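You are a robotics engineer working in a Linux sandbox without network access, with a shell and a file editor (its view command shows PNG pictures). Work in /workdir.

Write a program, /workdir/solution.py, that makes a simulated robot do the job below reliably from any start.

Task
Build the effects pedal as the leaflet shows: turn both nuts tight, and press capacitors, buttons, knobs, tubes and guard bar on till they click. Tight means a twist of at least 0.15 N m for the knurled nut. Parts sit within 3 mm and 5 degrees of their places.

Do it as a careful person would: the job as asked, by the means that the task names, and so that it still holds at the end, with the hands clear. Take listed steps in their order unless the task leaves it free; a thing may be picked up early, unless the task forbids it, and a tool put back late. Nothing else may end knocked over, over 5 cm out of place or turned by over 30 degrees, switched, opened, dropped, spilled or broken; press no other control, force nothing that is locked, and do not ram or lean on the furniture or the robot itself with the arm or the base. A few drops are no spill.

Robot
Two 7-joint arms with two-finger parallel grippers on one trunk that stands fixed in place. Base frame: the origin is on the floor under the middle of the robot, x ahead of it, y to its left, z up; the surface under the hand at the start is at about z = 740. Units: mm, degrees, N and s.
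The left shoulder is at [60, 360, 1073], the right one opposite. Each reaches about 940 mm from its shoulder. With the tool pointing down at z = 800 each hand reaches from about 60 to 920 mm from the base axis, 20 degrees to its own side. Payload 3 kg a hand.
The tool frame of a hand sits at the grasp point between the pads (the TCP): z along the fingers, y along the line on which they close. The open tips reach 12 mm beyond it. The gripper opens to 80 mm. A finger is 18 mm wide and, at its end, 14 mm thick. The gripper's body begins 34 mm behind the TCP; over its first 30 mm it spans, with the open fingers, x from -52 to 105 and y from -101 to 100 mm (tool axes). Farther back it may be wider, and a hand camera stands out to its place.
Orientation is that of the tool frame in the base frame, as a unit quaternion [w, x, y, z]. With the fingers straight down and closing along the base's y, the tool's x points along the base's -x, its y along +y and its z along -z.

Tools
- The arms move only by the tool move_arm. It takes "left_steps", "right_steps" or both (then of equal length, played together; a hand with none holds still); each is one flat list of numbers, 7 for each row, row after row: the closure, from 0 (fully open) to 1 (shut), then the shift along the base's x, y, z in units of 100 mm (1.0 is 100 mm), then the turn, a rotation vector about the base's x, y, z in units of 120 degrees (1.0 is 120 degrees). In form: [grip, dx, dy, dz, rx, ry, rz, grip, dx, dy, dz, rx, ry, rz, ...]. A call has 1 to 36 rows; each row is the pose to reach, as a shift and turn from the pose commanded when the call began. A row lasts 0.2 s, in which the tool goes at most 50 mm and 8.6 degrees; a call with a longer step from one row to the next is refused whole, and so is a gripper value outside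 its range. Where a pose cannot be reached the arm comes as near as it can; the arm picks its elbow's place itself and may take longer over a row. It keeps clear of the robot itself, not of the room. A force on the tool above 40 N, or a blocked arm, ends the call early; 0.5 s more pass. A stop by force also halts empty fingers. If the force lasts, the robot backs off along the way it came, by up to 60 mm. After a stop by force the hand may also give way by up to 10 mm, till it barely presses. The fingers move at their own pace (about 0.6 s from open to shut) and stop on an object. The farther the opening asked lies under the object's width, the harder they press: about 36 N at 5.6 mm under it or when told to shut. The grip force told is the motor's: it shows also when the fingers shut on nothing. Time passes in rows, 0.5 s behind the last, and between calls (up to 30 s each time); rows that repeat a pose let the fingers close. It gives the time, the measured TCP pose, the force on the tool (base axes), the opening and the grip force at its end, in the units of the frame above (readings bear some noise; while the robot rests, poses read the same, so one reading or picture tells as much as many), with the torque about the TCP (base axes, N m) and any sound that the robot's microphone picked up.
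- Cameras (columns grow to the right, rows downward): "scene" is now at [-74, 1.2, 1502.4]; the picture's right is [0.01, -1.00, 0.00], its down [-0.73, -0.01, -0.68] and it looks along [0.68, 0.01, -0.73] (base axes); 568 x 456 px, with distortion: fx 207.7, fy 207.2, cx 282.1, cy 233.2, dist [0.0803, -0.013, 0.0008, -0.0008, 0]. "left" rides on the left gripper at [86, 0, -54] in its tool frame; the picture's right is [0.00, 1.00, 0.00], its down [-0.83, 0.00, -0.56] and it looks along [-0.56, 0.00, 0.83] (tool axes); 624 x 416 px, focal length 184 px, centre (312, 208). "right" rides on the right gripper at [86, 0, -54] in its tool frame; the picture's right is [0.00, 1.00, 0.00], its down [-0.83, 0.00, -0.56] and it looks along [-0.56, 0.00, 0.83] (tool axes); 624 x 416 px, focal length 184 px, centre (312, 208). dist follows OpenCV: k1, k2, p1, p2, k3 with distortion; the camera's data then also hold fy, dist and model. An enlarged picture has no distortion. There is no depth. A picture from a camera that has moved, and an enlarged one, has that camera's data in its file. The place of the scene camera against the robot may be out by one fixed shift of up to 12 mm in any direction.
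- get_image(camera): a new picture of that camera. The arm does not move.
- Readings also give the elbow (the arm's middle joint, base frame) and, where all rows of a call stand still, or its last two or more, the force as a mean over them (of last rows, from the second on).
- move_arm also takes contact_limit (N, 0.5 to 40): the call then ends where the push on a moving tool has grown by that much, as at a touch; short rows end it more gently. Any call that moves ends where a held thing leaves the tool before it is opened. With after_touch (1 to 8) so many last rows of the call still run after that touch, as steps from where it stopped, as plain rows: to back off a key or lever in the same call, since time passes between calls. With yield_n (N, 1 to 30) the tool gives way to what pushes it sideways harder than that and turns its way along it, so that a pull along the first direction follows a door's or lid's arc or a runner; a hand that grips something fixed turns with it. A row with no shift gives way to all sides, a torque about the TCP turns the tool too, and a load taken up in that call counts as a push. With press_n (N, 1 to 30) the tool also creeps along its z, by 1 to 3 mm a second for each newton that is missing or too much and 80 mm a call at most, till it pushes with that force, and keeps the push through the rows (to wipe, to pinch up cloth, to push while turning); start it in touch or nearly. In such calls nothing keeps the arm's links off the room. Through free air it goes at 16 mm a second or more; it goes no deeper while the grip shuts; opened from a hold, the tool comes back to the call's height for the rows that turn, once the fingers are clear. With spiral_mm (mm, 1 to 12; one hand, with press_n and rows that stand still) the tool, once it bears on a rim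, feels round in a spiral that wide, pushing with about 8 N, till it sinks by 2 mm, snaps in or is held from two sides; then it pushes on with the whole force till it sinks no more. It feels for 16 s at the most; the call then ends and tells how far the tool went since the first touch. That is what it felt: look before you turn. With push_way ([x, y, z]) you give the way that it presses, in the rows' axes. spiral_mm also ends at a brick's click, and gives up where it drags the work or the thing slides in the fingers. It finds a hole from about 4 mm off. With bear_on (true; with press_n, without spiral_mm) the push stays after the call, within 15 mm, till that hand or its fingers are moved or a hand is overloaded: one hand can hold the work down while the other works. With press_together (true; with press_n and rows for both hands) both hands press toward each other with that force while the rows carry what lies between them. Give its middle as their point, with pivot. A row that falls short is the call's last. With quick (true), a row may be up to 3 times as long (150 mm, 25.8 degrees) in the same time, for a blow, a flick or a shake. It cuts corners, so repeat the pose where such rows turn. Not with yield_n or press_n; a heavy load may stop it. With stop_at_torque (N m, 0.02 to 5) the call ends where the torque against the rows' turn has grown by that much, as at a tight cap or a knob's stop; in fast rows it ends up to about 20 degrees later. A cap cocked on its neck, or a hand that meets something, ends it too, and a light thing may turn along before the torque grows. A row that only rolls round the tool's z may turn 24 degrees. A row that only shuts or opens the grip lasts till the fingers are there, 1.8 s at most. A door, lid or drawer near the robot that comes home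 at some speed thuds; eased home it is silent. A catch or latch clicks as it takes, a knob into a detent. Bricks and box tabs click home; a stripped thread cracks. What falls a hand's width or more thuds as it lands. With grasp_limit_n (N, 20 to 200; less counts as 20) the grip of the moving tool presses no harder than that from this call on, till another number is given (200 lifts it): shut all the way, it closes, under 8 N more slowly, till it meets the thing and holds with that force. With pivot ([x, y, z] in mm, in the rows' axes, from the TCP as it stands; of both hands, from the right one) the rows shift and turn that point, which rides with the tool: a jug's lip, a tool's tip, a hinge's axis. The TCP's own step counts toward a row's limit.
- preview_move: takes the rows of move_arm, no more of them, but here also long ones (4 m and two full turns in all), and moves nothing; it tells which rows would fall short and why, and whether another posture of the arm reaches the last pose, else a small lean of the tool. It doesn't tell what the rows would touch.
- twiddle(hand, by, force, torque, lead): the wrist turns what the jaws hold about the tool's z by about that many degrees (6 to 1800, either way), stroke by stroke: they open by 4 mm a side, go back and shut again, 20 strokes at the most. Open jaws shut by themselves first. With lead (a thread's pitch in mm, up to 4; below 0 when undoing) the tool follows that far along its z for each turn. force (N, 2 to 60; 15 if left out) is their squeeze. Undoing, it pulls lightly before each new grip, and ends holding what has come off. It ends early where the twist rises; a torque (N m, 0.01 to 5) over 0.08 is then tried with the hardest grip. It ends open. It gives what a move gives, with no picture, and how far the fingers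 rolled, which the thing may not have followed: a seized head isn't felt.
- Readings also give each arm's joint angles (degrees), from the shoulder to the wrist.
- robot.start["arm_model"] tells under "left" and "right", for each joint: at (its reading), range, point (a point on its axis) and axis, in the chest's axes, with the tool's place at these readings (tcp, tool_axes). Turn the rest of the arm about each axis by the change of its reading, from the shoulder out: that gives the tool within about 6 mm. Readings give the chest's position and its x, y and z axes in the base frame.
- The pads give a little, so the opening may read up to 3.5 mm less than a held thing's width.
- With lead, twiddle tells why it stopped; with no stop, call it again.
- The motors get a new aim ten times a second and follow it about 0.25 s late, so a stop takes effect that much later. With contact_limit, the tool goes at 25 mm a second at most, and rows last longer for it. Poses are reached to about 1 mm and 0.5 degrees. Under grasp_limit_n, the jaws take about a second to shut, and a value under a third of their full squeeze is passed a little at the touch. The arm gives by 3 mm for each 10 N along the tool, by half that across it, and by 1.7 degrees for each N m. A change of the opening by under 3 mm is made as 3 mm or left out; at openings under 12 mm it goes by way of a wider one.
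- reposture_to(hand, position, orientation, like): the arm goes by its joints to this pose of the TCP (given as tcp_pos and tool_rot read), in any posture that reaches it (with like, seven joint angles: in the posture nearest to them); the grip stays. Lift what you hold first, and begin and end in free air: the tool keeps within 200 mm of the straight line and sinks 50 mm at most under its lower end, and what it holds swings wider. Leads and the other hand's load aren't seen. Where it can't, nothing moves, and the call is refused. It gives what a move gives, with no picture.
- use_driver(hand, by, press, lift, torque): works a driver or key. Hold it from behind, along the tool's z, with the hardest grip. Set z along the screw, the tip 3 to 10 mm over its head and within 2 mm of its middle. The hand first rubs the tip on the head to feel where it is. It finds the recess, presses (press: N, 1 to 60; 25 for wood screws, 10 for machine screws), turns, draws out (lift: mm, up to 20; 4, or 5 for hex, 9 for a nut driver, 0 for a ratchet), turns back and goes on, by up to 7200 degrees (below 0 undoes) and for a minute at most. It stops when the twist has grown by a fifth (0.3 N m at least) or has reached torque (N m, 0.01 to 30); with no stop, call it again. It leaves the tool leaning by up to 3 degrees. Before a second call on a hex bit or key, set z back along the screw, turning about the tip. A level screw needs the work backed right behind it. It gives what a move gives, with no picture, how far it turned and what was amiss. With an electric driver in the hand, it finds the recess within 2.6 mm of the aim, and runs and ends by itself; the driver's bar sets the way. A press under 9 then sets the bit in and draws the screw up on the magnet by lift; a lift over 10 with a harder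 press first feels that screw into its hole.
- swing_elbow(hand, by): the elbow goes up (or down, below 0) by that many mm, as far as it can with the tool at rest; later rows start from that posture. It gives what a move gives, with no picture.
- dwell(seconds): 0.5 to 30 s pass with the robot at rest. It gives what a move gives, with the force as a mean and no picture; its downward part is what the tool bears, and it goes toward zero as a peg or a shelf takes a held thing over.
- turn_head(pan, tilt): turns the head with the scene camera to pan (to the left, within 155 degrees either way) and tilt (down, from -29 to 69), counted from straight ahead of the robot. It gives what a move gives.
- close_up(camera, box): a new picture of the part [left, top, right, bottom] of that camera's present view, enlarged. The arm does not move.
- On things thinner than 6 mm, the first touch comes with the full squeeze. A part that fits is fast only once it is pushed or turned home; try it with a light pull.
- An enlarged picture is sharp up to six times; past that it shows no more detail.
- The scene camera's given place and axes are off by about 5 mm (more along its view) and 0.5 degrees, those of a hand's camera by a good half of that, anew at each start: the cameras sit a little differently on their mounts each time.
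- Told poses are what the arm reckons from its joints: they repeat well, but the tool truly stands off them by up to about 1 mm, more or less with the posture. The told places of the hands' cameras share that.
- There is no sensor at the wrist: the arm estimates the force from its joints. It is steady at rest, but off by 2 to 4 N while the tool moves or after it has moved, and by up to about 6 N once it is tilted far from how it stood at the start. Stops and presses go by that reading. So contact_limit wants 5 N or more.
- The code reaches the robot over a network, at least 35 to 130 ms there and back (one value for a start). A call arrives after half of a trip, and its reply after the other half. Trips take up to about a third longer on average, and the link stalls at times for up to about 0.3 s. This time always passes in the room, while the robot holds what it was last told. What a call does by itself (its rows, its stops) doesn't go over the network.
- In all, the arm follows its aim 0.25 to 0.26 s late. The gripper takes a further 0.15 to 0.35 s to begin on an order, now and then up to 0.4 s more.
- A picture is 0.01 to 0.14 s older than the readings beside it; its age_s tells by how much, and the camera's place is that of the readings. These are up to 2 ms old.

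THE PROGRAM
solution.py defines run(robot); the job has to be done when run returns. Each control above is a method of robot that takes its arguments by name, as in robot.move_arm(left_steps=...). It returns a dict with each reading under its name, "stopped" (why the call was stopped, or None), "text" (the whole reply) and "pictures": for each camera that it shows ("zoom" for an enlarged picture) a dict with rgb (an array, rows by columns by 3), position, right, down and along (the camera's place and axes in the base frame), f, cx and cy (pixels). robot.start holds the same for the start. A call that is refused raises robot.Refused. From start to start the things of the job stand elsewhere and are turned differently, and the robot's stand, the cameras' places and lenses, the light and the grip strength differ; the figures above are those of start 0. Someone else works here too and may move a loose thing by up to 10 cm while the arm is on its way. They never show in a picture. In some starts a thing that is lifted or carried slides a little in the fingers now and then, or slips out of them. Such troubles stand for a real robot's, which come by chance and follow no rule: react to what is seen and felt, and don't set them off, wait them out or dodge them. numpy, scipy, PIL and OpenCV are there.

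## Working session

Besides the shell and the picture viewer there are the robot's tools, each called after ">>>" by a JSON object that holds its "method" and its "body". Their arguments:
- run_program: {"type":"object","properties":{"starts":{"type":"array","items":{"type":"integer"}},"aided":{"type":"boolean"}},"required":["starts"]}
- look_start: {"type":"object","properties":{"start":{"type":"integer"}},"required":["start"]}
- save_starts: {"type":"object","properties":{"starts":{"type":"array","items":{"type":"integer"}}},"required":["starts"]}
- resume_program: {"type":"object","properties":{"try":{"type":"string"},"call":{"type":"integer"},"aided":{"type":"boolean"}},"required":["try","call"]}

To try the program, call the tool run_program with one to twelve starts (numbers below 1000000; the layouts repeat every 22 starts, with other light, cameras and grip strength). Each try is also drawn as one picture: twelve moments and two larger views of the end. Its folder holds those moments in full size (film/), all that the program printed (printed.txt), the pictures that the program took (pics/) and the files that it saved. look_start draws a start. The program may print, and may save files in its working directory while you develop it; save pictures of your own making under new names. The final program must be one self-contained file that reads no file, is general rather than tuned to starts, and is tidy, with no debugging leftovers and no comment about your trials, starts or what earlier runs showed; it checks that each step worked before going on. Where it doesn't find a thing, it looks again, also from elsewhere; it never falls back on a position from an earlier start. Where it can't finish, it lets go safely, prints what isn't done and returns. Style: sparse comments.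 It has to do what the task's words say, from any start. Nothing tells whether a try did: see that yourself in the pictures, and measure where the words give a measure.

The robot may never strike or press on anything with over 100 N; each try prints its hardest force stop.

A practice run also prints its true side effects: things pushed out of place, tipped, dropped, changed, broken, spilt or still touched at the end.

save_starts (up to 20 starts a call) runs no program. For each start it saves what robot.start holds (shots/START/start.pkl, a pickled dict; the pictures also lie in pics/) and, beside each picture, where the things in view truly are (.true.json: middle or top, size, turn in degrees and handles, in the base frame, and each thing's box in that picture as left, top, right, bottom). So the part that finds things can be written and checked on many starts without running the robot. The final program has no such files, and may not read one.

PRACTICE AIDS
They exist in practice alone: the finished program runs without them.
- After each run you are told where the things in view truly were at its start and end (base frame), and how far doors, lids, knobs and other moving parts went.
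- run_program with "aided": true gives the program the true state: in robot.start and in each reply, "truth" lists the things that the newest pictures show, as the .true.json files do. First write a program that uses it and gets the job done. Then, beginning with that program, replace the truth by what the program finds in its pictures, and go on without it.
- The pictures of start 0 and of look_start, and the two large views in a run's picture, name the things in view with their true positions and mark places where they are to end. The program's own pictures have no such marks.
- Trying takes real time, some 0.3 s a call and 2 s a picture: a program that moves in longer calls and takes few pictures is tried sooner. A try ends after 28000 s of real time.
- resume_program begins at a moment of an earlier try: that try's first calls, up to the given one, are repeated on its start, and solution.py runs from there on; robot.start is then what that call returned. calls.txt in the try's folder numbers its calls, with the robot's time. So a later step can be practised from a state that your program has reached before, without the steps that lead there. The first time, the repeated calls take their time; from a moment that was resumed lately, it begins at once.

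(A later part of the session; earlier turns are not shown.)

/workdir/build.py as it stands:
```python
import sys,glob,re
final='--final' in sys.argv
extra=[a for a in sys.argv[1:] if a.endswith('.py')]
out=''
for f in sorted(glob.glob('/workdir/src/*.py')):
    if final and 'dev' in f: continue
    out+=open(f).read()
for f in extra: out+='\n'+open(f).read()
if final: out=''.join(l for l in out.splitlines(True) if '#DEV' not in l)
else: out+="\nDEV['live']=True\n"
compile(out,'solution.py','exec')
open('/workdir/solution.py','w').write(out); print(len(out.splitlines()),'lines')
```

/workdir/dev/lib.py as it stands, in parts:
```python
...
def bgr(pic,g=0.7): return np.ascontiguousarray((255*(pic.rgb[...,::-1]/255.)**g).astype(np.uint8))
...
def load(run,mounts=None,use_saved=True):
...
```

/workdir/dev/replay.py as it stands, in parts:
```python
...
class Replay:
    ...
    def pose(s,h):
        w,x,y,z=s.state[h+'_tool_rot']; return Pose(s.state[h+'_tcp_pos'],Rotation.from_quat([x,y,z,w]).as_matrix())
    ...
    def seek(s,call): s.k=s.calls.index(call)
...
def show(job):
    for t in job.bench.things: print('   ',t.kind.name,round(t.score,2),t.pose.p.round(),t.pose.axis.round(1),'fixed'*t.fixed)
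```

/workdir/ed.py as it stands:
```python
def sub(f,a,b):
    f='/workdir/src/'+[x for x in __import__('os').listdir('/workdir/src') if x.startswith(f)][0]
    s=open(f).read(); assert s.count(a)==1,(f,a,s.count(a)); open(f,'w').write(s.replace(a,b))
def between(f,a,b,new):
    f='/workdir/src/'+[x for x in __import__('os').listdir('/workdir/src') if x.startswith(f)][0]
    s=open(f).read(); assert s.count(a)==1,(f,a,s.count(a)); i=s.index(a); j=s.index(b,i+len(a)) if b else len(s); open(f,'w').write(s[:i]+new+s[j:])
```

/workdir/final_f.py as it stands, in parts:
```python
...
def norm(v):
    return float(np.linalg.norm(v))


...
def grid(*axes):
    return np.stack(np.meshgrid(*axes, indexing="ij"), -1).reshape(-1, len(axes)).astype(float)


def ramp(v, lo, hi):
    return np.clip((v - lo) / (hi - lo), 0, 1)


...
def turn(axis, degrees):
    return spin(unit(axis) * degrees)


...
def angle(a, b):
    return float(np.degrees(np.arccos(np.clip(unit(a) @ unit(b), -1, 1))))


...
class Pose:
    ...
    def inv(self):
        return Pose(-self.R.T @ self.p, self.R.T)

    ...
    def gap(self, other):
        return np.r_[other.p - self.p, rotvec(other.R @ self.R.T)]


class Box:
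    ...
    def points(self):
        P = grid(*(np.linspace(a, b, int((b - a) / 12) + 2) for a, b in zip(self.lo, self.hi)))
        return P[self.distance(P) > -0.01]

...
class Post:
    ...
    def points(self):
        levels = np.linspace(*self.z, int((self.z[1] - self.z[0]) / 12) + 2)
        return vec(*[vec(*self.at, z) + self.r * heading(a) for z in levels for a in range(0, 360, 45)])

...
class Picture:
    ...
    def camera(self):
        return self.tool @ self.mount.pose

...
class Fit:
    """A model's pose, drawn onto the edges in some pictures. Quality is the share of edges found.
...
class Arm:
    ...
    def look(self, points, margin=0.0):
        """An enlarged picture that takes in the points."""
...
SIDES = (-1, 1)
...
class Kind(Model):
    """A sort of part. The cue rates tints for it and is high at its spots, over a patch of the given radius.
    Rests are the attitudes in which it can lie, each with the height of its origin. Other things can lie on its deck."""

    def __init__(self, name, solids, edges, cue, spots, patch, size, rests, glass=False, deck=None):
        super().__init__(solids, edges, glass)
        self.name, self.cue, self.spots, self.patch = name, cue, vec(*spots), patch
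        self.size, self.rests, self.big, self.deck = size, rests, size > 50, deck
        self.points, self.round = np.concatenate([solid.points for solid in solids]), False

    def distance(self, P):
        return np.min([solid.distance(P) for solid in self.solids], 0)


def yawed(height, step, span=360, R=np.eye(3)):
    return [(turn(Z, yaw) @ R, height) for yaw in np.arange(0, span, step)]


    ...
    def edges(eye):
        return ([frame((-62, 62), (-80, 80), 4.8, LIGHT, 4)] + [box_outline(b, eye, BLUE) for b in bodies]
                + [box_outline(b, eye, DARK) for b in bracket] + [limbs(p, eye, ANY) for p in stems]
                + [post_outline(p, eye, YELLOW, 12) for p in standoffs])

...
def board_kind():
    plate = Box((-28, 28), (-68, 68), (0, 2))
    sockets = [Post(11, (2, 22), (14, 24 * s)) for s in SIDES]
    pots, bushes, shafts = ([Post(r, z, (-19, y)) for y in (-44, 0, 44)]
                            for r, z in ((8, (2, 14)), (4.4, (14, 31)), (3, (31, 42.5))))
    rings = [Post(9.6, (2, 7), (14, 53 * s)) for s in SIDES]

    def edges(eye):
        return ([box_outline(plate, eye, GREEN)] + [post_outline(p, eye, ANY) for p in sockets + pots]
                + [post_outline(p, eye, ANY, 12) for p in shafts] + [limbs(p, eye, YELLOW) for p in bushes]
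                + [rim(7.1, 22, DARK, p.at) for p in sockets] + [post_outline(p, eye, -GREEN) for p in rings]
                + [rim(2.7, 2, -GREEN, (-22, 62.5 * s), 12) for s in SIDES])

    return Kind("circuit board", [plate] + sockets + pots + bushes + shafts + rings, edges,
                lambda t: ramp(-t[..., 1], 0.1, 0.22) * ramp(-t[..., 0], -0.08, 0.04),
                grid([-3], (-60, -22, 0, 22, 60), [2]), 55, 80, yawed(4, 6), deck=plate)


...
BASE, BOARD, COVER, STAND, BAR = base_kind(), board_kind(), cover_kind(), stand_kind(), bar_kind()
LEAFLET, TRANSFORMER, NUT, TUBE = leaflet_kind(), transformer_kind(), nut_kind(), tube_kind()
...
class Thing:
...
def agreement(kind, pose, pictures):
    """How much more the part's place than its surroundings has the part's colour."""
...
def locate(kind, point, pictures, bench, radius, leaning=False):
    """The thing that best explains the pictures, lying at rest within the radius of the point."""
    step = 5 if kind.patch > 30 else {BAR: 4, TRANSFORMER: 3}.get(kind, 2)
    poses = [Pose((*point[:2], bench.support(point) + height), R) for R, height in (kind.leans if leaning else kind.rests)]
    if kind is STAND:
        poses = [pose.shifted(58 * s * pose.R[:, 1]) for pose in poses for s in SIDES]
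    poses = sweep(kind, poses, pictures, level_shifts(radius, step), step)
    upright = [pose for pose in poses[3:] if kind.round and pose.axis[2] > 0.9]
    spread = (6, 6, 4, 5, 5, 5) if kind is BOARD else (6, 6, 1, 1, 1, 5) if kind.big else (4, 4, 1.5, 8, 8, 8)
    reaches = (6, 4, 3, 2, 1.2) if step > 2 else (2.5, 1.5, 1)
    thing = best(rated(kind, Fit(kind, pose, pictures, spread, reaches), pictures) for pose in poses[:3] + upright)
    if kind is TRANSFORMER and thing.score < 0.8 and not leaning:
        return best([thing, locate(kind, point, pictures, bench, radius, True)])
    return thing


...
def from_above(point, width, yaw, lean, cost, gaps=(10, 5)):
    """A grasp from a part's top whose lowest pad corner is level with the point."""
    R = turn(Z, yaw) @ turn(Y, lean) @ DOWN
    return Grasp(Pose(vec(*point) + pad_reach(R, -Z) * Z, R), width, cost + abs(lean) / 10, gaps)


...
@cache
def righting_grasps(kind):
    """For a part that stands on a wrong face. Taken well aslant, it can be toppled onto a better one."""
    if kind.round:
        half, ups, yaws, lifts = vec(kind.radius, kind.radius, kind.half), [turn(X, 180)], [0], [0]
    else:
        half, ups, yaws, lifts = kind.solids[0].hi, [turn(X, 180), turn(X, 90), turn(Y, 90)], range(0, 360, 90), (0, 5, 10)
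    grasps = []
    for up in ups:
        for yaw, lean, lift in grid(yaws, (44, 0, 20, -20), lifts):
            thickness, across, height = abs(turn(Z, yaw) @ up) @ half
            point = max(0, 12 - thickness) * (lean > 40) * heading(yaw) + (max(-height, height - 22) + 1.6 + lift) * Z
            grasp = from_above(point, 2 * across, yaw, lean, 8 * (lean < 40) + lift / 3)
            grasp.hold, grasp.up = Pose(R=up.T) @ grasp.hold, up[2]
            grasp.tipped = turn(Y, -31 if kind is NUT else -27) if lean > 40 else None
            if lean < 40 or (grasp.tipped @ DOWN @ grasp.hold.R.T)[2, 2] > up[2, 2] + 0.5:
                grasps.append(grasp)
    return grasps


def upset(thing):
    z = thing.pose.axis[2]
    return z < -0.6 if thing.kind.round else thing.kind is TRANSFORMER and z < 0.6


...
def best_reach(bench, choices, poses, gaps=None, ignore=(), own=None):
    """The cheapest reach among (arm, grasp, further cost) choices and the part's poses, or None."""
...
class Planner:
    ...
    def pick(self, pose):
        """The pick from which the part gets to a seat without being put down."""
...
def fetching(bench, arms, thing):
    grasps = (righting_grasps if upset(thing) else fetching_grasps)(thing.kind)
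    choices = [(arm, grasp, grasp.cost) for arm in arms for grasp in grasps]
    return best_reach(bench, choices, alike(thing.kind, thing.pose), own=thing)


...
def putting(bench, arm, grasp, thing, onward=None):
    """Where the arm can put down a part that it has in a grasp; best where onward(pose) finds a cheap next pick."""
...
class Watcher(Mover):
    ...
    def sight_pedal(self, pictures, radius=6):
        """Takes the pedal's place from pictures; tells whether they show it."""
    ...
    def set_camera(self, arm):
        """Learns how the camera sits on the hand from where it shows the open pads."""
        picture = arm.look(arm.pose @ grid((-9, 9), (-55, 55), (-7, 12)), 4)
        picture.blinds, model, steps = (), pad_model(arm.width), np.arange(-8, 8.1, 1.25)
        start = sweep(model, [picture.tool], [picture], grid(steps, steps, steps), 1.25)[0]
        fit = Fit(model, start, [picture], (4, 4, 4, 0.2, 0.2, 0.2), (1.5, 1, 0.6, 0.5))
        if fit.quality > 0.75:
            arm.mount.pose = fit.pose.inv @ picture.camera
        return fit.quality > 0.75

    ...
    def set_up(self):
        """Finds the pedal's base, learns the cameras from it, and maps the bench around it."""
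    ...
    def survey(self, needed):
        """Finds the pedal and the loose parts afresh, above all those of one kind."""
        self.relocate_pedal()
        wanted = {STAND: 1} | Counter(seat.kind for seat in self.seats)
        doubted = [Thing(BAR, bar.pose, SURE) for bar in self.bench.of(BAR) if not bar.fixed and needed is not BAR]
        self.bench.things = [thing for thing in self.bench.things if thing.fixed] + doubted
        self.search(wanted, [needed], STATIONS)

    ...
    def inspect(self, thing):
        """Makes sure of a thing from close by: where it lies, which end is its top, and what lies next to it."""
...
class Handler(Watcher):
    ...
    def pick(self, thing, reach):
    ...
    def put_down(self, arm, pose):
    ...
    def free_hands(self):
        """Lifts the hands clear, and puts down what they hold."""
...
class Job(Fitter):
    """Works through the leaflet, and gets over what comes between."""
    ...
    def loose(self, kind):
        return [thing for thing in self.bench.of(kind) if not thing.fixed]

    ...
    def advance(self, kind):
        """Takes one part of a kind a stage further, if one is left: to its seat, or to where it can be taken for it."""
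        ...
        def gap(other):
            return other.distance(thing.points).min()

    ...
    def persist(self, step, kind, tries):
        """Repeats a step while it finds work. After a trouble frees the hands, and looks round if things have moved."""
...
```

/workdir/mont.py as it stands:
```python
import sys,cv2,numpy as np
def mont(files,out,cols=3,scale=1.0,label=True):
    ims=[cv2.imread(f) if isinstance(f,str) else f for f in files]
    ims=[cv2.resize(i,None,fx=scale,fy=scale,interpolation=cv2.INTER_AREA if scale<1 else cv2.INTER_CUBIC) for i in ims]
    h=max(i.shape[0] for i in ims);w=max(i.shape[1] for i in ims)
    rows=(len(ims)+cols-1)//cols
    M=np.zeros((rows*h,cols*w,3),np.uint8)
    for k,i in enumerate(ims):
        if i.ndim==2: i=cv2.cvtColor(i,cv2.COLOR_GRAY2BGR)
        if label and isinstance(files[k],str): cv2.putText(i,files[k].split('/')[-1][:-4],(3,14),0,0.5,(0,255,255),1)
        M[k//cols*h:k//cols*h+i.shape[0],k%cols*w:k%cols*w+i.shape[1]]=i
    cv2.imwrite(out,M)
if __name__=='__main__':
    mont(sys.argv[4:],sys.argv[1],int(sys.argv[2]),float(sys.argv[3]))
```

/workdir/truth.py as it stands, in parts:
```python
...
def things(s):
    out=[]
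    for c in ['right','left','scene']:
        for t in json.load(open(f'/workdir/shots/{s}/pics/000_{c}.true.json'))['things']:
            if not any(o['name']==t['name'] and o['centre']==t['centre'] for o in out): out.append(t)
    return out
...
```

```bash
cd /workdir; cat > /tmp/e.py <<'E'
from ed import *
sub('65','np.arange(-8, 8.1, 1.25)','np.arange(-17.5, 17.6, 1.25)')
sub('35','''    Rests are the attitudes in which it can lie, each with the height of its origin. Other things can lie on its deck."""
''','''    Rests are the attitudes in which it lies, each with the height of its origin; leans are rarer ones.
    Other things can lie on its deck."""
''')
sub('35','''        self.points, self.round = np.concatenate([solid.points for solid in solids]), False
''','''        self.points, self.round, self.leans = np.concatenate([solid.points for solid in solids]), False, []
''')
sub('35','''    return Kind("circuit board", [plate] + sockets + pots + bushes + shafts + rings, edges,
                lambda t: ramp(-t[..., 1], 0.1, 0.22) * ramp(-t[..., 0], -0.08, 0.04),
                grid([-3], (-60, -22, 0, 22, 60), [2]), 55, 80, yawed(4, 6), deck=plate)
''','''    kind = Kind("circuit board", [plate] + sockets + pots + bushes + shafts + rings, edges,
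                lambda t: ramp(-t[..., 1], 0.1, 0.22) * ramp(-t[..., 0], -0.08, 0.04),
                grid([-3], (-60, -22, 0, 22, 60), [2]), 55, 80, yawed(4, 6), deck=plate)
    tipped = [turn(Y, a) for a in (-99, -25, 25, 98, 153)]
    kind.leans = [rest for R in tipped for rest in yawed(-(kind.points @ R[2]).min(), 8, 360, R)]
    return kind
''')
sub('40','''    if kind is TRANSFORMER and thing.score < 0.8 and not leaning:
''','''    if kind.leans and thing.score < 0.8 and not leaning:
''')
sub('50','''@cache
def righting_grasps(kind):
    """For a part that stands on a wrong face. Taken well aslant, it can be toppled onto a better one."""
    if kind.round:
''','''def by_edge(point, width, slant, sign):
    """The board, from over one of its long edges. From past that edge the fingers have to reach in under it."""
    grasp = from_above(point, width, 90 - 90 * sign * np.sign(slant), sign * abs(slant), -sign, (8, 5))
    grasp.tipped, grasp.in_holes = turn(Y, 42 if sign > 0 else -30), abs(slant) > 100
    return grasp


@cache
def righting_grasps(kind):
    """For a part that stands on a wrong face. Taken well aslant, it can be toppled onto a better one."""
    if kind is BOARD:
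        places = [((14, 0, 8.5), 70, slant) for slant in (55, 66, 78)]
        places += [((-19, 0, 15.5), 8.8, slant) for slant in (-55, -66, -78, -108)]
        return [by_edge(*place, sign) for place in places for sign in SIDES]
    if kind.round:
''')
sub('50','thing.kind is TRANSFORMER and z < 0.6','thing.kind in (BOARD, TRANSFORMER) and z < 0.6')
E
PYTHONPATH=/workdir python /tmp/e.py; cd dev; cat > r19.py <<'E'
from replay import *
import time
r=Replay('043_start165',165); job=Job(r)
lib.dump_bench=lambda j:0
t0=time.time(); job.set_up(); print('setup',time.time()-t0); show(job)
r.seek(41)
old=job.loose(BOARD)[0]; job.bench.things.remove(old)
job.relocate_pedal=lambda:job.sight_pedal([job.arms[1].look(job.outline)],18)
t0=time.time(); job.survey(BOARD); print('survey',time.time()-t0,r.calls[r.k]); show(job)
b=job.loose(BOARD)[0]
def plan(b):
    reach=fetching(job.bench,job.arms,b)
    print('tilt',angle(b.pose.axis,Z),reach and (reach.arm.name,reach.cost,reach.opening,reach.grasp.width,angle(reach.tool.axis,-Z),reach.tool.p))
    if reach:
        spot=putting(job.bench,reach.arm,reach.grasp,b,lambda pose: fetching(job.bench,job.arms,Thing(b.kind,pose)))
        print('   put',spot and (spot.cost,spot.pose.p,angle(spot.pose.axis,Z),angle(spot.tool.axis,-Z)))
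plan(b)
p=b.pose.p.copy()
for a in (-99,98,153):
    for yaw in range(0,360,60):
        R=turn(Z,yaw)@turn(Y,a); b.pose=Pose((*p[:2],job.bench.level-(BOARD.points@R[2]).min()),R); print(a,yaw,end=' '); plan(b)
E
timeout 400 python r19.py 2>&1 | grep -v "^stock\|diverged" | cut -c1-200
```

```text
find [(np.float64(0.95), array([704., -62., 750.])), (np.float64(0.13), array([ 488., -252.,  749.])), (np.float64(0.25), array([ 492., -108.,  749.])), (np.float64(0.2), array([ 556., -312.,  749.]))
pads left 1.0 [-4.6  0.6  4.   0.1 -0.  -0. ]
level left 0.96 [705.8 -59.7 750.5] [-0.2  0.   0. ]
pads right 0.93 [ 3.   0.2 -4.1  0.  -0.  -0. ]
level right 0.92 [704.7 -60.5 749. ] [-0.2  0.3  0. ]
setup 28.299185514450073
    base 0.95 [705. -60. 750.] [0. 0. 1.] fixed
    leaflet 0.91 [916. -25. 741.] [ 0. -0.  1.] fixed
    stand 0.85 [ 788. -289.  749.] [ 0. -0.  1.] fixed
    guard bar 1.0 [ 788. -289.  792.] [ 0. -0.  1.] 
    circuit board 0.83 [594. 118. 757.] [-0.  -0.1  1. ] 
    transformer 0.83 [498. -63. 757.] [-0.6 -0.2  0.8] 
    cover 0.97 [742. 210. 750.] [-0.  0.  1.] 
    tube 1.1 [ 742. -203.  760.] [ 0.4 -0.9 -0.1] 
    tube 1.05 [602. -59. 760.] [-0.9 -0.4 -0. ] 
    button 1.0 [804.  86. 757.] [-0.  0.  1.] 
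    button 1.0 [ 543. -167.  757.] [0. 0. 1.] 
    capacitor 0.89 [ 579. -151.  757.] [1.  0.2 0.1] 
    teal knob 0.88 [607.  -5. 758.] [-0.  -0.1  1. ] 
    capacitor 0.85 [ 502. -318.  747.] [-0.  1. -0.] 
    yellow knob 0.76 [ 751. -316.  758.] [-0.  0.  1.] 
    nut 0.98 [ 528. -270.  755.] [0.  0.1 1. ] 
    nut 0.96 [ 575. -289.  755.] [-0.   0.1  1. ] 
    cream knob 0.84 [ 809. -196.  758.] [-0. -0.  1.] 
    obstacle 1.0 [ 575. -337.  750.] [0. 0. 1.] fixed
    obstacle 1.0 [602. 235. 750.] [0. 0. 1.] fixed
    obstacle 1.0 [ 639. -336.  750.] [0. 0. 1.] fixed
pedal [41] 0.91 1.0 [-0.4 -0.3 -0.4  0.  -0.   0.1] z -0.36
survey 18.97055745124817 56
    base 0.95 [705. -60. 749.] [-0. -0.  1.] fixed
    leaflet 0.91 [916. -25. 741.] [ 0. -0.  1.] fixed
    stand 0.85 [ 788. -289.  749.] [ 0. -0.  1.] fixed
    obstacle 1.0 [ 575. -337.  750.] [0. 0. 1.] fixed
    obstacle 1.0 [602. 235. 750.] [0. 0. 1.] fixed
    obstacle 1.0 [ 639. -336.  750.] [0. 0. 1.] fixed
    guard bar 1.0 [ 788. -289.  792.] [ 0. -0.  1.] 
    circuit board 0.78 [608.  89. 778.] [ 0.9 -0.4 -0.1] 
    transformer 0.82 [499. -63. 757.] [-0.6 -0.2  0.8] 
    cover 0.97 [742. 210. 750.] [-0.  0.  1.] 
    tube 1.11 [ 742. -203.  760.] [ 0.4 -0.9 -0.1] 
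    tube 1.07 [602. -60. 760.] [-0.9 -0.4  0. ] 
    button 1.0 [ 543. -166.  757.] [0. 0. 1.] 
    capacitor 0.92 [ 579. -151.  757.] [1.  0.2 0.1] 
    teal knob 0.86 [607.  -6. 758.] [-0.  -0.1  1. ] 
    capacitor 0.84 [ 502. -318.  748.] [-0.1  1.  -0.1] 
    yellow knob 0.77 [ 751. -315.  758.] [-0.1  0.   1. ] 
    nut 0.98 [ 528. -269.  755.] [0.  0.1 1. ] 
    nut 0.95 [ 575. -288.  755.] [-0.   0.1  1. ] 
    cream knob 0.86 [ 809. -196.  758.] [-0. -0.  1.] 
tilt 95.3698701097154 ('right', np.float64(8.056258680920042), 78, 70, 17.374531806592135, array([626.3 ,  81.75, 790.51]))
   put (np.float64(1.0698862886763247), array([ 635.25, -220.1 ,  767.71]), 36.000000000121744, 42.000000000085265)
-99 0 tilt 98.99999999988285 ('left', np.float64(6.031324117767381), 78, 70, 44.000000000074664, array([585.04,  88.76, 789.19]))
   put (np.float64(5.19817499983264), array([ 635.25, -220.1 ,  757.55]), 13.000000000483375, 42.000000000085265)
-99 60 tilt 98.99999999988285 ('right', np.float64(7.342494498018976), 78, 70, 21.000000000277563, array([597.44,  70.94, 789.52]))
   put (np.float64(1.0698862886763247), array([ 635.25, -220.1 ,  767.71]), 36.000000000121744, 42.000000000085265)
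-99 120 tilt 98.99999999988285 ('left', np.float64(8.291108733736126), 78, 70, 33.00000000014348, array([618.53,  70.06, 789.36]))
   put (np.float64(4.476018055641422), array([ 635.25, -220.1 ,  767.71]), 36.000000000121716, 30.000000000168484)
-99 180 tilt 98.99999999988285 ('left', np.float64(8.682313395996308), 78, 70, 21.000000000277563, array([628.31,  88.76, 789.52]))
   put (np.float64(5.203245813694811), array([ 635.25, -220.1 ,  767.71]), 36.000000000121744, 42.000000000085265)
-99 240 tilt 98.99999999988285 ('left', np.float64(7.504720783292819), 78, 70, 21.00000000027754, array([618.02, 106.59, 789.52]))
   put (np.float64(5.203245813694811), array([ 635.25, -220.1 ,  767.71]), 36.000000000121744, 42.000000000085265)
-99 300 tilt 98.99999999988285 ('left', np.float64(5.5255788471999105), 78, 70, 44.000000000074664, array([596.39, 108.41, 789.19]))
   put (np.float64(5.19817499983264), array([ 635.25, -220.1 ,  757.55]), 13.000000000483375, 42.000000000085265)
98 0 tilt 97.99999999988589 ('left', np.float64(8.638002364558922), 16.8, 8.8, 20.000000000294857, array([635.75,  88.76, 793.  ]))
   put (np.float64(4.741618421979613), array([740.25,  79.9 , 767.71]), 36.000000000121744, 42.000000000085265)
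98 60 tilt 97.99999999988589 ('left', np.float64(7.482774896669642), 16.8, 8.8, 20.000000000294857, array([621.74, 113.02, 793.  ]))
   put (np.float64(5.930410660389958), array([ 635.25, -220.1 ,  767.71]), 36.000000000121744, 42.000000000085265)
98 120 tilt 97.99999999988589 ('left', np.float64(5.4893202429475725), 16.8, 8.8, 43.00000000007989, array([592.67, 114.86, 792.71]))
   put (np.float64(5.923338318843808), array([ 635.25, -220.1 ,  757.55]), 13.000000000483375, 42.000000000085265)
98 180 tilt 97.99999999988589 ('left', np.float64(5.995366566540308), 16.8, 8.8, 43.00000000007988, array([577.6 ,  88.76, 792.71]))
   put (np.float64(5.923338318843808), array([ 635.25, -220.1 ,  757.55]), 13.000000000483375, 42.000000000085265)
98 240 tilt 97.99999999988589 ('right', np.float64(5.370628430977273), 16.8, 8.8, 43.00000000007988, array([592.67,  62.67, 792.71]))
   put (np.float64(1.0919244538574275), array([ 635.25, -220.1 ,  757.55]), 13.000000000483375, 42.000000000085265)
98 300 tilt 97.99999999988589 ('left', np.float64(8.316825858279339), 16.8, 8.8, 32.000000000151395, array([622.25,  63.62, 792.86]))
   put (np.float64(4.495137127937288), array([ 635.25, -220.1 ,  767.71]), 36.000000000121716, 30.000000000168484)
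153 0 tilt 152.99999999962208 None
153 60 tilt 152.99999999962208 None
153 120 tilt 152.99999999962208 None
153 180 tilt 152.99999999962208 ('left', np.float64(13.179345216926528), 16.8, 8.8, 45.000000000069576, array([579.01,  88.76, 766.17]))
   put (np.float64(3.2891574147597984), array([740.25,  79.9 , 778.64]), 77.99999999994635, 30.000000000168484)
153 240 tilt 152.99999999962208 None
153 300 tilt 152.99999999962208 None
```

```bash
cd /workdir; cat > dev/x_edge.py <<'E'

def tip_board(self, grasps):
    self.free_hands()
    thing = self.loose(BOARD)[0]
    self.inspect(thing)
    reach = best_reach(self.bench, [(a, g, 0) for a in self.arms for g in grasps], [thing.pose], own=thing)
    spot = reach and putting(self.bench, reach.arm, reach.grasp, thing)
    log('TIP', reach and reach.cost, spot and spot.pose.p)
    if spot:
        self.pick(thing, reach); self.put_down(reach.arm, spot.pose)
        self.survey(BOARD)
def work(self):
    self.persist(self.set_up, None, 3)
    p = self.base.pose.p
    if norm(p[:2] - (705, -60)) > 10:
        g = by_edge((-19, 0, 15.5), 8.8, -48, 1); g.tipped = turn(Y, -34)
        self.persist(lambda: tip_board(self, [g]), BOARD, 2)
        if norm(p[:2] - (755, 90)) > 10:
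            gs = [by_edge((-19, 0, 15.5), 8.8, s, -1) for s in (-108,)]
            g = by_edge((-19, 0, 15.5), 8.8, -104, 1); g.tipped = turn(Y, 104 - 148)
            gs[0].tipped = turn(Y, 38)
            self.persist(lambda: tip_board(self, gs), BOARD, 2)
    self.persist(lambda: self.advance(BOARD), BOARD, 9)
Job.work = work
E
python build.py dev/x_edge.py && python -c "import solution"
```

```text
2695 lines
```

>>> {"method": "run_program", "body": {"starts": [165,164,0]}}

```text
start 165: the program ran to its end; ended at 103 s after 53 calls; force stops 0; side effects: none; picture: runs/045_start165/film.png
truly, at the start (base frame, mm): circuit board middle [593.0, 115.0, 777.0], turned 98.0 degrees; transformer middle [501.0, -65.0, 758.0], turned 110.0 degrees; pedal cover middle [742.0, 209.0, 772.0], turned 22.0 degrees; blue capacitor middle [581.0, -152.0, 756.0], turned 104.0 degrees; blue capacitor middle [503.0, -318.0, 747.0], turned -178.0 degrees; knurled nut middle [576.0, -289.0, 754.0], turned 35.0 degrees; knurled nut middle [530.0, -270.0, 754.0], turned 18.0 degrees; foot button middle [803.0, 85.0, 756.0], turned 13.0 degrees; foot button middle [543.0, -166.0, 756.0], turned -67.0 degrees; cream knob middle [811.0, -197.0, 757.0], turned -118.0 degrees; yellow knob middle [753.0, -317.0, 757.0], turned -133.0 degrees; teal knob middle [609.0, -7.0, 757.0], turned -118.0 degrees; amplifier tube middle [744.0, -206.0, 759.0], turned 25.0 degrees; amplifier tube middle [602.0, -61.0, 759.0], turned -66.0 degrees; guard bar middle [790.0, -290.0, 783.0], turned -90.0 degrees; pedal base middle [705.0, -60.0, 783.0], turned -90.0 degrees
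truly, at the end (base frame, mm): circuit board middle [731.0, -59.0, 787.0], turned -90.0 degrees; transformer middle [501.0, -65.0, 758.0], turned 110.0 degrees; pedal cover middle [742.0, 209.0, 772.0], turned 22.0 degrees; blue capacitor middle [581.0, -152.0, 756.0], turned 104.0 degrees; blue capacitor middle [503.0, -318.0, 747.0], turned -178.0 degrees; knurled nut middle [576.0, -289.0, 754.0], turned 35.0 degrees; knurled nut middle [530.0, -270.0, 754.0], turned 18.0 degrees; foot button middle [803.0, 85.0, 756.0], turned 13.0 degrees; foot button middle [543.0, -166.0, 756.0], turned -67.0 degrees; cream knob middle [811.0, -197.0, 757.0], turned -118.0 degrees; yellow knob middle [753.0, -317.0, 757.0], turned -133.0 degrees; teal knob middle [609.0, -7.0, 757.0], turned -118.0 degrees; amplifier tube middle [744.0, -206.0, 759.0], turned 25.0 degrees; amplifier tube middle [602.0, -61.0, 759.0], turned -66.0 degrees; guard bar middle [790.0, -290.0, 783.0], turned -90.0 degrees
Not done: transformer, capacitor, capacitor, cover, nut, nut, button, button, cream knob, yellow knob, teal knob, tube, tube, guard bar

start 164: the program ran to its end; ended at 419 s after 206 calls; force stops 0; side effects: none; picture: runs/045_start164/film.png
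truly, at the start (base frame, mm): circuit board middle [606.0, 185.0, 770.0], turned -63.0 degrees; transformer middle [756.0, 224.0, 761.0], turned -105.0 degrees; pedal cover middle [822.0, 339.0, 772.0], turned -176.0 degrees; blue capacitor middle [658.0, 90.0, 756.0], turned -4.0 degrees; blue capacitor middle [892.0, -90.0, 756.0], turned -31.0 degrees; knurled nut middle [729.0, -54.0, 754.0], turned 161.0 degrees; knurled nut middle [567.0, 51.0, 754.0], turned 19.0 degrees; foot button middle [627.0, -41.0, 756.0], turned 35.0 degrees; foot button middle [622.0, 72.0, 756.0], turned -178.0 degrees; cream knob middle [863.0, 155.0, 757.0], turned 161.0 degrees; yellow knob middle [809.0, -102.0, 757.0], turned 172.0 degrees; teal knob middle [546.0, -109.0, 749.0], turned -75.0 degrees; amplifier tube middle [580.0, -22.0, 759.0], turned 110.0 degrees; amplifier tube middle [659.0, -150.0, 759.0], turned -170.0 degrees; guard bar middle [840.0, -140.0, 783.0], turned -90.0 degrees; pedal base middle [755.0, 90.0, 783.0], turned -90.0 degrees
truly, at the end (base frame, mm): circuit board middle [782.0, 90.0, 787.0], turned -90.0 degrees; transformer middle [756.0, 224.0, 761.0], turned -105.0 degrees; pedal cover middle [822.0, 339.0, 772.0], turned -176.0 degrees; blue capacitor middle [658.0, 90.0, 756.0], turned -4.0 degrees; blue capacitor middle [892.0, -90.0, 756.0], turned -31.0 degrees; knurled nut middle [729.0, -54.0, 754.0], turned 161.0 degrees; knurled nut middle [567.0, 51.0, 754.0], turned 19.0 degrees; foot button middle [627.0, -41.0, 756.0], turned 35.0 degrees; foot button middle [622.0, 72.0, 756.0], turned -178.0 degrees; cream knob middle [863.0, 155.0, 757.0], turned 161.0 degrees; yellow knob middle [809.0, -102.0, 757.0], turned 172.0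 degrees; teal knob middle [546.0, -109.0, 749.0], turned -75.0 degrees; amplifier tube middle [580.0, -22.0, 759.0], turned 110.0 degrees; amplifier tube middle [659.0, -150.0, 759.0], turned -170.0 degrees; guard bar middle [840.0, -140.0, 783.0], turned -90.0 degrees
Setback: the circuit board is not where it was seen.
Setback: the circuit board is not where it was seen.
Setback: the circuit board is not where it was seen.
Not done: transformer, capacitor, capacitor, cover, nut, nut, button, button, cream knob, yellow knob, teal knob, tube, tube, guard bar

start 0: the program ran to its end; ended at 113 s after 68 calls; force stops 0; side effects: none; picture: runs/045_start0/film.png
truly, at the start (base frame, mm): circuit board middle [557.0, 211.0, 777.0], turned 63.0 degrees; transformer middle [524.0, -37.0, 761.0], turned 139.0 degrees; pedal cover middle [690.0, 185.0, 772.0], turned -90.0 degrees; blue capacitor middle [772.0, -10.0, 756.0], turned 145.0 degrees; blue capacitor middle [723.0, 53.0, 756.0], turned 123.0 degrees; knurled nut middle [533.0, -301.0, 754.0], turned 96.0 degrees; knurled nut middle [477.0, -332.0, 754.0], turned -31.0 degrees; foot button middle [755.0, -173.0, 756.0], turned 64.0 degrees; foot button middle [672.0, -335.0, 756.0], turned 96.0 degrees; cream knob middle [481.0, -246.0, 757.0], turned -93.0 degrees; yellow knob middle [792.0, -274.0, 757.0], turned -60.0 degrees; teal knob middle [829.0, -319.0, 749.0], turned -103.0 degrees; amplifier tube middle [483.0, -104.0, 759.0], turned -49.0 degrees; amplifier tube middle [705.0, -274.0, 759.0], turned 110.0 degrees; guard bar middle [740.0, -290.0, 783.0], turned -90.0 degrees; pedal base middle [655.0, -60.0, 783.0], turned -90.0 degrees
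truly, at the end (base frame, mm): circuit board middle [681.0, -60.0, 787.0], turned -90.0 degrees; transformer middle [524.0, -37.0, 761.0], turned 139.0 degrees; pedal cover middle [690.0, 185.0, 772.0], turned -90.0 degrees; blue capacitor middle [772.0, -10.0, 756.0], turned 145.0 degrees; blue capacitor middle [723.0, 53.0, 756.0], turned 123.0 degrees; knurled nut middle [533.0, -301.0, 754.0], turned 96.0 degrees; knurled nut middle [477.0, -332.0, 754.0], turned -31.0 degrees; foot button middle [755.0, -173.0, 756.0], turned 64.0 degrees; foot button middle [672.0, -335.0, 756.0], turned 96.0 degrees; cream knob middle [481.0, -246.0, 757.0], turned -93.0 degrees; yellow knob middle [792.0, -274.0, 757.0], turned -60.0 degrees; teal knob middle [829.0, -319.0, 749.0], turned -103.0 degrees; amplifier tube middle [483.0, -104.0, 759.0], turned -49.0 degrees; amplifier tube middle [705.0, -274.0, 759.0], turned 110.0 degrees; guard bar middle [740.0, -290.0, 783.0], turned -90.0 degrees; blue plug middle [921.0, -547.0, 746.0], turned 90.0 degrees
Not done: transformer, capacitor, capacitor, cover, nut, nut, button, button, cream knob, yellow knob, teal knob, tube, tube, guard bar
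```

```bash
cd /workdir; for s in 165 164 0; do echo == $s; grep -v "^ *[0-9]* *move\|^stock\|^ *move\|close_up" runs/045_start$s/log.txt | grep -i "pads\|TIP\|CARRY\|TROUBLE\|see \|PLAN\|DONE\|load\|SLID\|BUG\|pick" | cut -c1-190 | head -50; done; grep "^stock" runs/045_start164/log.txt | grep -o "circu [0-9.]* \[[^]]*\]" | uniq
```

```text
== 165
pads left 0.99 [-4.6  0.6  3.9  0.1 -0.  -0. ]
pads right 0.94 [ 3.1  0.2 -4.1  0.  -0.  -0. ]
see circuit board [16] 0.82 [592.5 116.9 757.1] [-1.4 -0.3  1.   0.8  1.5  0.4] tilt 5.43 
PLAN circuit board [592.5 116.9 757.1] ('right', 2.4, 80) t 63.7
see circuit board [17] 0.65 [593.3 116.4 757.5] [ 0.7 -0.5  0.4 -0.2 -0.9 -0.2] tilt 5.27 
pick circuit board right short -0.01 [-0.1  0.5  0.   0.3  0.  -0.2]
load 19 circuit board 0.2 0.89 [-2.  -0.2  1.4  0.3 -1.   0.1] 
SLID 0.83 0.9 [-4.6  0.3 11.5 -0.2 -4.6  1.2] 
load 20 circuit board 0.79 0.9 [-0.   0.   0.1  0.  -0.   0. ] 
DONE circuit board  t 98.7
== 164
pads left 0.98 [ 5.1 -3.8 -3.5 -0.1  0.1  0. ]
pads right 0.99 [ 9.7  2.3 -8.7  0.  -0.  -0. ]
see circuit board [16] 0.81 [604.8 186.2 750.2] [-0.5  2.5 -0.1 -0.1  0.2 -0. ] tilt 0.66 
TIP 1.24 [654.2 230.5 778.7]
see circuit board [17] 0.75 [606.  185.5 750.8] [ 1.2 -0.8  0.5 -0.1 -1.1 -0. ] tilt 0.76 
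pick circuit board left short -0.15 [-0.3  0.6  0.2 -0.1  0.1 -0.4]
load 18 circuit board 0.29 0.87 [-0.5  0.5 -0.  -0.4 -0.3  0.3] 
see circuit board [28] 0.33 [662.  240.  783.6] [ 6.   3.2  5.8 -3.8  2.  -1.6] tilt 102.62 
TROUBLE the circuit board is not where it was seen
see circuit board [38] 0.21 [660.3 233.3 779.8] [ -0.6 -10.5  -0.    0.5  -2.1  -0.6] tilt 149.07 
TROUBLE the circuit board is not where it was seen
see circuit board [76] 0.22 [614.7 234.6 779.3] [ 3.6 -8.7 -0.7 -4.6  0.7  2.1] tilt 154.17 
TROUBLE the circuit board is not where it was seen
see circuit board [86] 0.69 [655.1 238.1 777.3] [ 2.2  1.2 -2.2  2.8 -0.2  0. ] tilt 96.94 
see circuit board [86, 87] 0.63 [655.1 238.  777.2] [ 0.  -0.1 -0.1 -0.3 -0.1 -0.1] tilt 97.29 
PLAN circuit board [655.1 238.  777.2] None t 348.6
CARRY circuit board ('left', 5.9, 16.8, 42) to [609.2 335.5 757.3]
see circuit board [88] 0.7 [655.8 238.9 777.7] [ 0.7  0.9  0.5 -0.8 -0.2 -0.1] tilt 98.08 
pick circuit board left short -0.36 [-0.2  0.6  0.4  0.2 -0.1  0. ]
load 89 circuit board 0.77 0.87 [-1.7 -0.2  1.6  0.3  4.3  0.1] 
see circuit board [90] 0.84 [608.5 336.  750.2] [-0.3  0.5 -3.3  0.2  0.4  0.5] tilt 0.42 
PLAN circuit board [608.5 336.  750.2] ('left', 2.1, 80) t 380.8
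see circuit board [91] 0.84 [609.1 336.2 750.5] [ 0.5  0.2  0.3  0.1 -0.2 -0.1] tilt 0.39 
pick circuit board left short 0.06 [-0.3  0.4 -0.1  0.2  0.2 -0.1]
load 93 circuit board 0.84 0.72 [-0.6  0.1 -0.2 -0.1 -0.  -0. ] 
load 94 circuit board 0.86 0.72 [ 0. -0. -0.  0.  0.  0.] 
DONE circuit board  t 411.2
== 0
pads left 0.92 [ 3.4 -2.4 -3.1 -0.1 -0.   0. ]
pads right 0.99 [ 3.4  3.5 -3.5 -0.1 -0.2  0.1]
see circuit board [24] 0.86 [556.9 212.9 756.8] [-1.5 -1.2  2.  -0.7  1.5 -0.1] tilt 4.73 
TIP None None
see circuit board [25] 0.87 [556.7 212.8 757.1] [-0.2 -0.1  0.3 -0.1  0.1 -0.1] tilt 4.68 
TIP None None
PLAN circuit board [556.7 212.8 757.1] ('left', 1.0, 80) t 73.2
see circuit board [26] 0.85 [557.2 213.4 756.9] [ 0.5  0.6 -0.2  0.  -0.3  0.1] tilt 4.71 
pick circuit board left short 0.02 [-0.5  0.3 -0.  -0.3  0.  -0. ]
load 28 circuit board 0.82 0.74 [-0.4  0.2 -0.3  0.  -1.1  0.1] 
load 29 circuit board 0.83 0.73 [-0.   0.   0.1  0.   0.2  0. ] 
DONE circuit board  t 106.2
circu 0.85 [605. 184. 750.]
circu 0.92 [656. 237. 778.]
circu 0.66 [661. 244. 780.]
circu 0.43 [611. 243. 780.]
circu 0.83 [653. 237. 780.]
```

View /workdir/runs/045_start164/film.png

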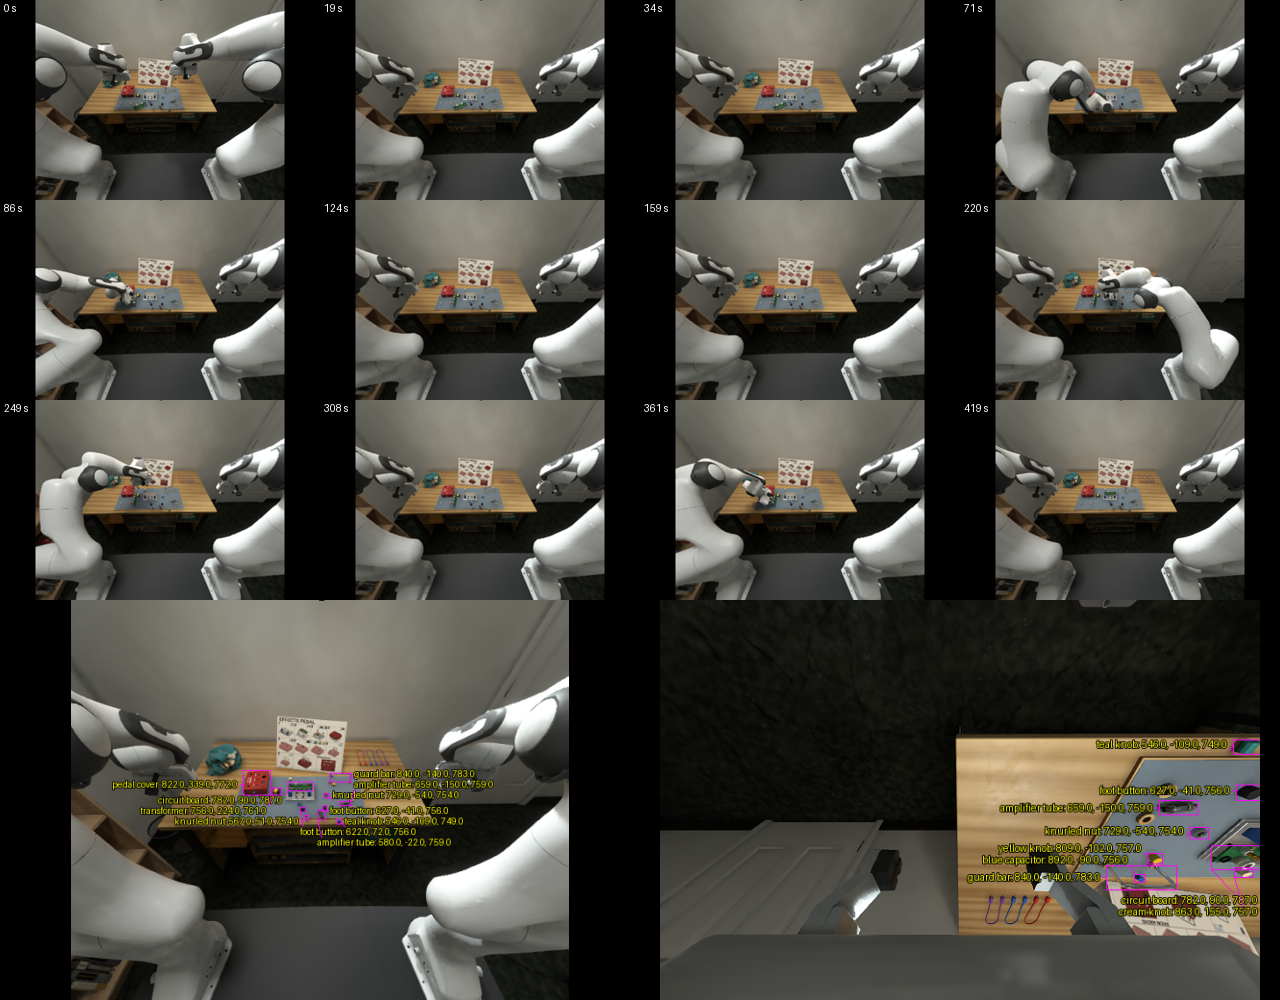

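```bash
cd /workdir/dev; cat > /tmp/v.py <<'E'
from lib import *
L=load('045/164'); ims=[]
for i in (28,38,86,87,89,18):
    ims.append(cv2.resize(bgr(L[i]),None,fx=.8,fy=.8))
cv2.imwrite('/tmp/m.png',np.vstack([np.hstack(ims[:3]),np.hstack(ims[3:])]))
E
PYTHONPATH=. python /tmp/v.py; grep -n "    def view" -A42 ../src/60_moves*
```

```text
136:    def view(self, points, distance, margin, sides=None, own=(), arms=None):
137-        arm, tool = self.vantage(points, distance, sides, own, arms)
138-        arm.opening = 80
139-        self.go(arm, tool)
140-        return arm.look(points, margin)
Traceback (most recent call last):
  File "/tmp/v.py", line 1, in <module>
    from lib import *
  File "/workdir/dev/lib.py", line 3, in <module>
    from mont import mont
  File "/workdir/mont.py", line 1, in <module>
    import sys,cv2,numpy as np
ModuleNotFoundError: No module named 'cv2'
```

View /tmp/m.png

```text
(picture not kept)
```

```bash
cd /workdir/dev; cp /tmp/v.py v_.py; cat >> v_.py <<'E'
for i in (28,38,86,87):
    p=L[i]; true=[t for t in L[88].e['things'] if t[0]=='circuit board'][0]; T=Pose(true[1],true[2])
    f=Fit(BOARD,T,[p],(5,5,5,15,15,15),(2.5,1.5,.9,.6,.8,.6)); print(i,'eye in board',T.inv@p.camera.p,f.quality,f.seen,agreement(BOARD,f.pose,[p]),T.gap(f.pose))
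    t=[t for t in p.e['things'] if t[0]=='circuit board'][0]; print('   was',T.gap(Pose(t[1],t[2])))
E
python v_.py; sed -n 108,135p ../src/60_moves*
```

```text
28 eye in board [-178.59   61.18   91.04] 0.7052890900009862 1.0 0.6140769171764796 [ 0.45  0.03  0.08  0.19 -0.05  0.09]
   was [  0.91  -1.12   0.6   -2.05 178.06 -25.28]
38 eye in board [-180.8    57.09   99.36] 0.698304583834128 0.9847198641765704 0.6005905204724135 [ 0.26  0.46  0.33 -1.42  0.05  0.08]
   was [  5.83   5.83   2.59 -52.23   0.94   4.24]
86 eye in board [-191.09   63.91   92.06] 0.6889270783734311 1.0 0.6325310556941108 [-0.02  0.14  0.12  0.36  0.05  0.13]
   was [-2.21 -1.06  2.36 -2.46  0.28  0.1 ]
87 eye in board [-138.91  146.8   -58.14] 0.8038766779562714 1.0 1.0 [-0.76 -1.41  1.17 -2.11  0.4  -0.07]
   was [-0.02  0.14  0.13  0.35  0.05  0.13]
        self.park(self.rig.other(arm))
        self.travel(arm, goal)

    def vantage(self, points, distance, sides=None, own=(), arms=None):
        """An arm and a pose from which its camera sees the points well; from one of some sides, if they are given."""
        centre, options = points.mean(0), []
        for arm in arms or self.arms:
            for side in range(0, 360, 20):
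                off = min((abs(wrap(side - wanted)) for wanted in sides), default=0) if sides else 0
                for slope, scale in grid((42, 55, 70), (1, 1.25, 1.6)):
                    eye = centre + scale * distance * turn(heading(side - 90), slope) @ heading(side)
                    for lean in (0, 15):
                        R = turn(heading(side + 90), lean) @ downward(side + 180)
                        tool = Pose(eye - R @ EYE, R)
                        cost = (arm.strain(tool) + off / 12 + 4 * (scale - 1) + abs(slope - (45 if sides else 58)) / 14
                                + 1.5 * arm.parked + norm(tool.p - arm.pose.p) / 400 + lean / 15)
                        options.append((cost, arm, tool, eye))
        best = np.inf, None, None
        for cost, arm, tool, eye in sorted(options, key=lambda option: option[0]):
            if cost >= best[0]:
                break
            if not arm.load and finger_room(self.bench, tool) > 12:
                cost += 12 * self.bench.screened(points, eye, own) + 2 * arm.dread(tool)
                best = min(best, (cost, arm, tool), key=lambda option: option[0])
        if not best[1]:
            raise Trouble("no place to look from")
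        return best[1:]
```

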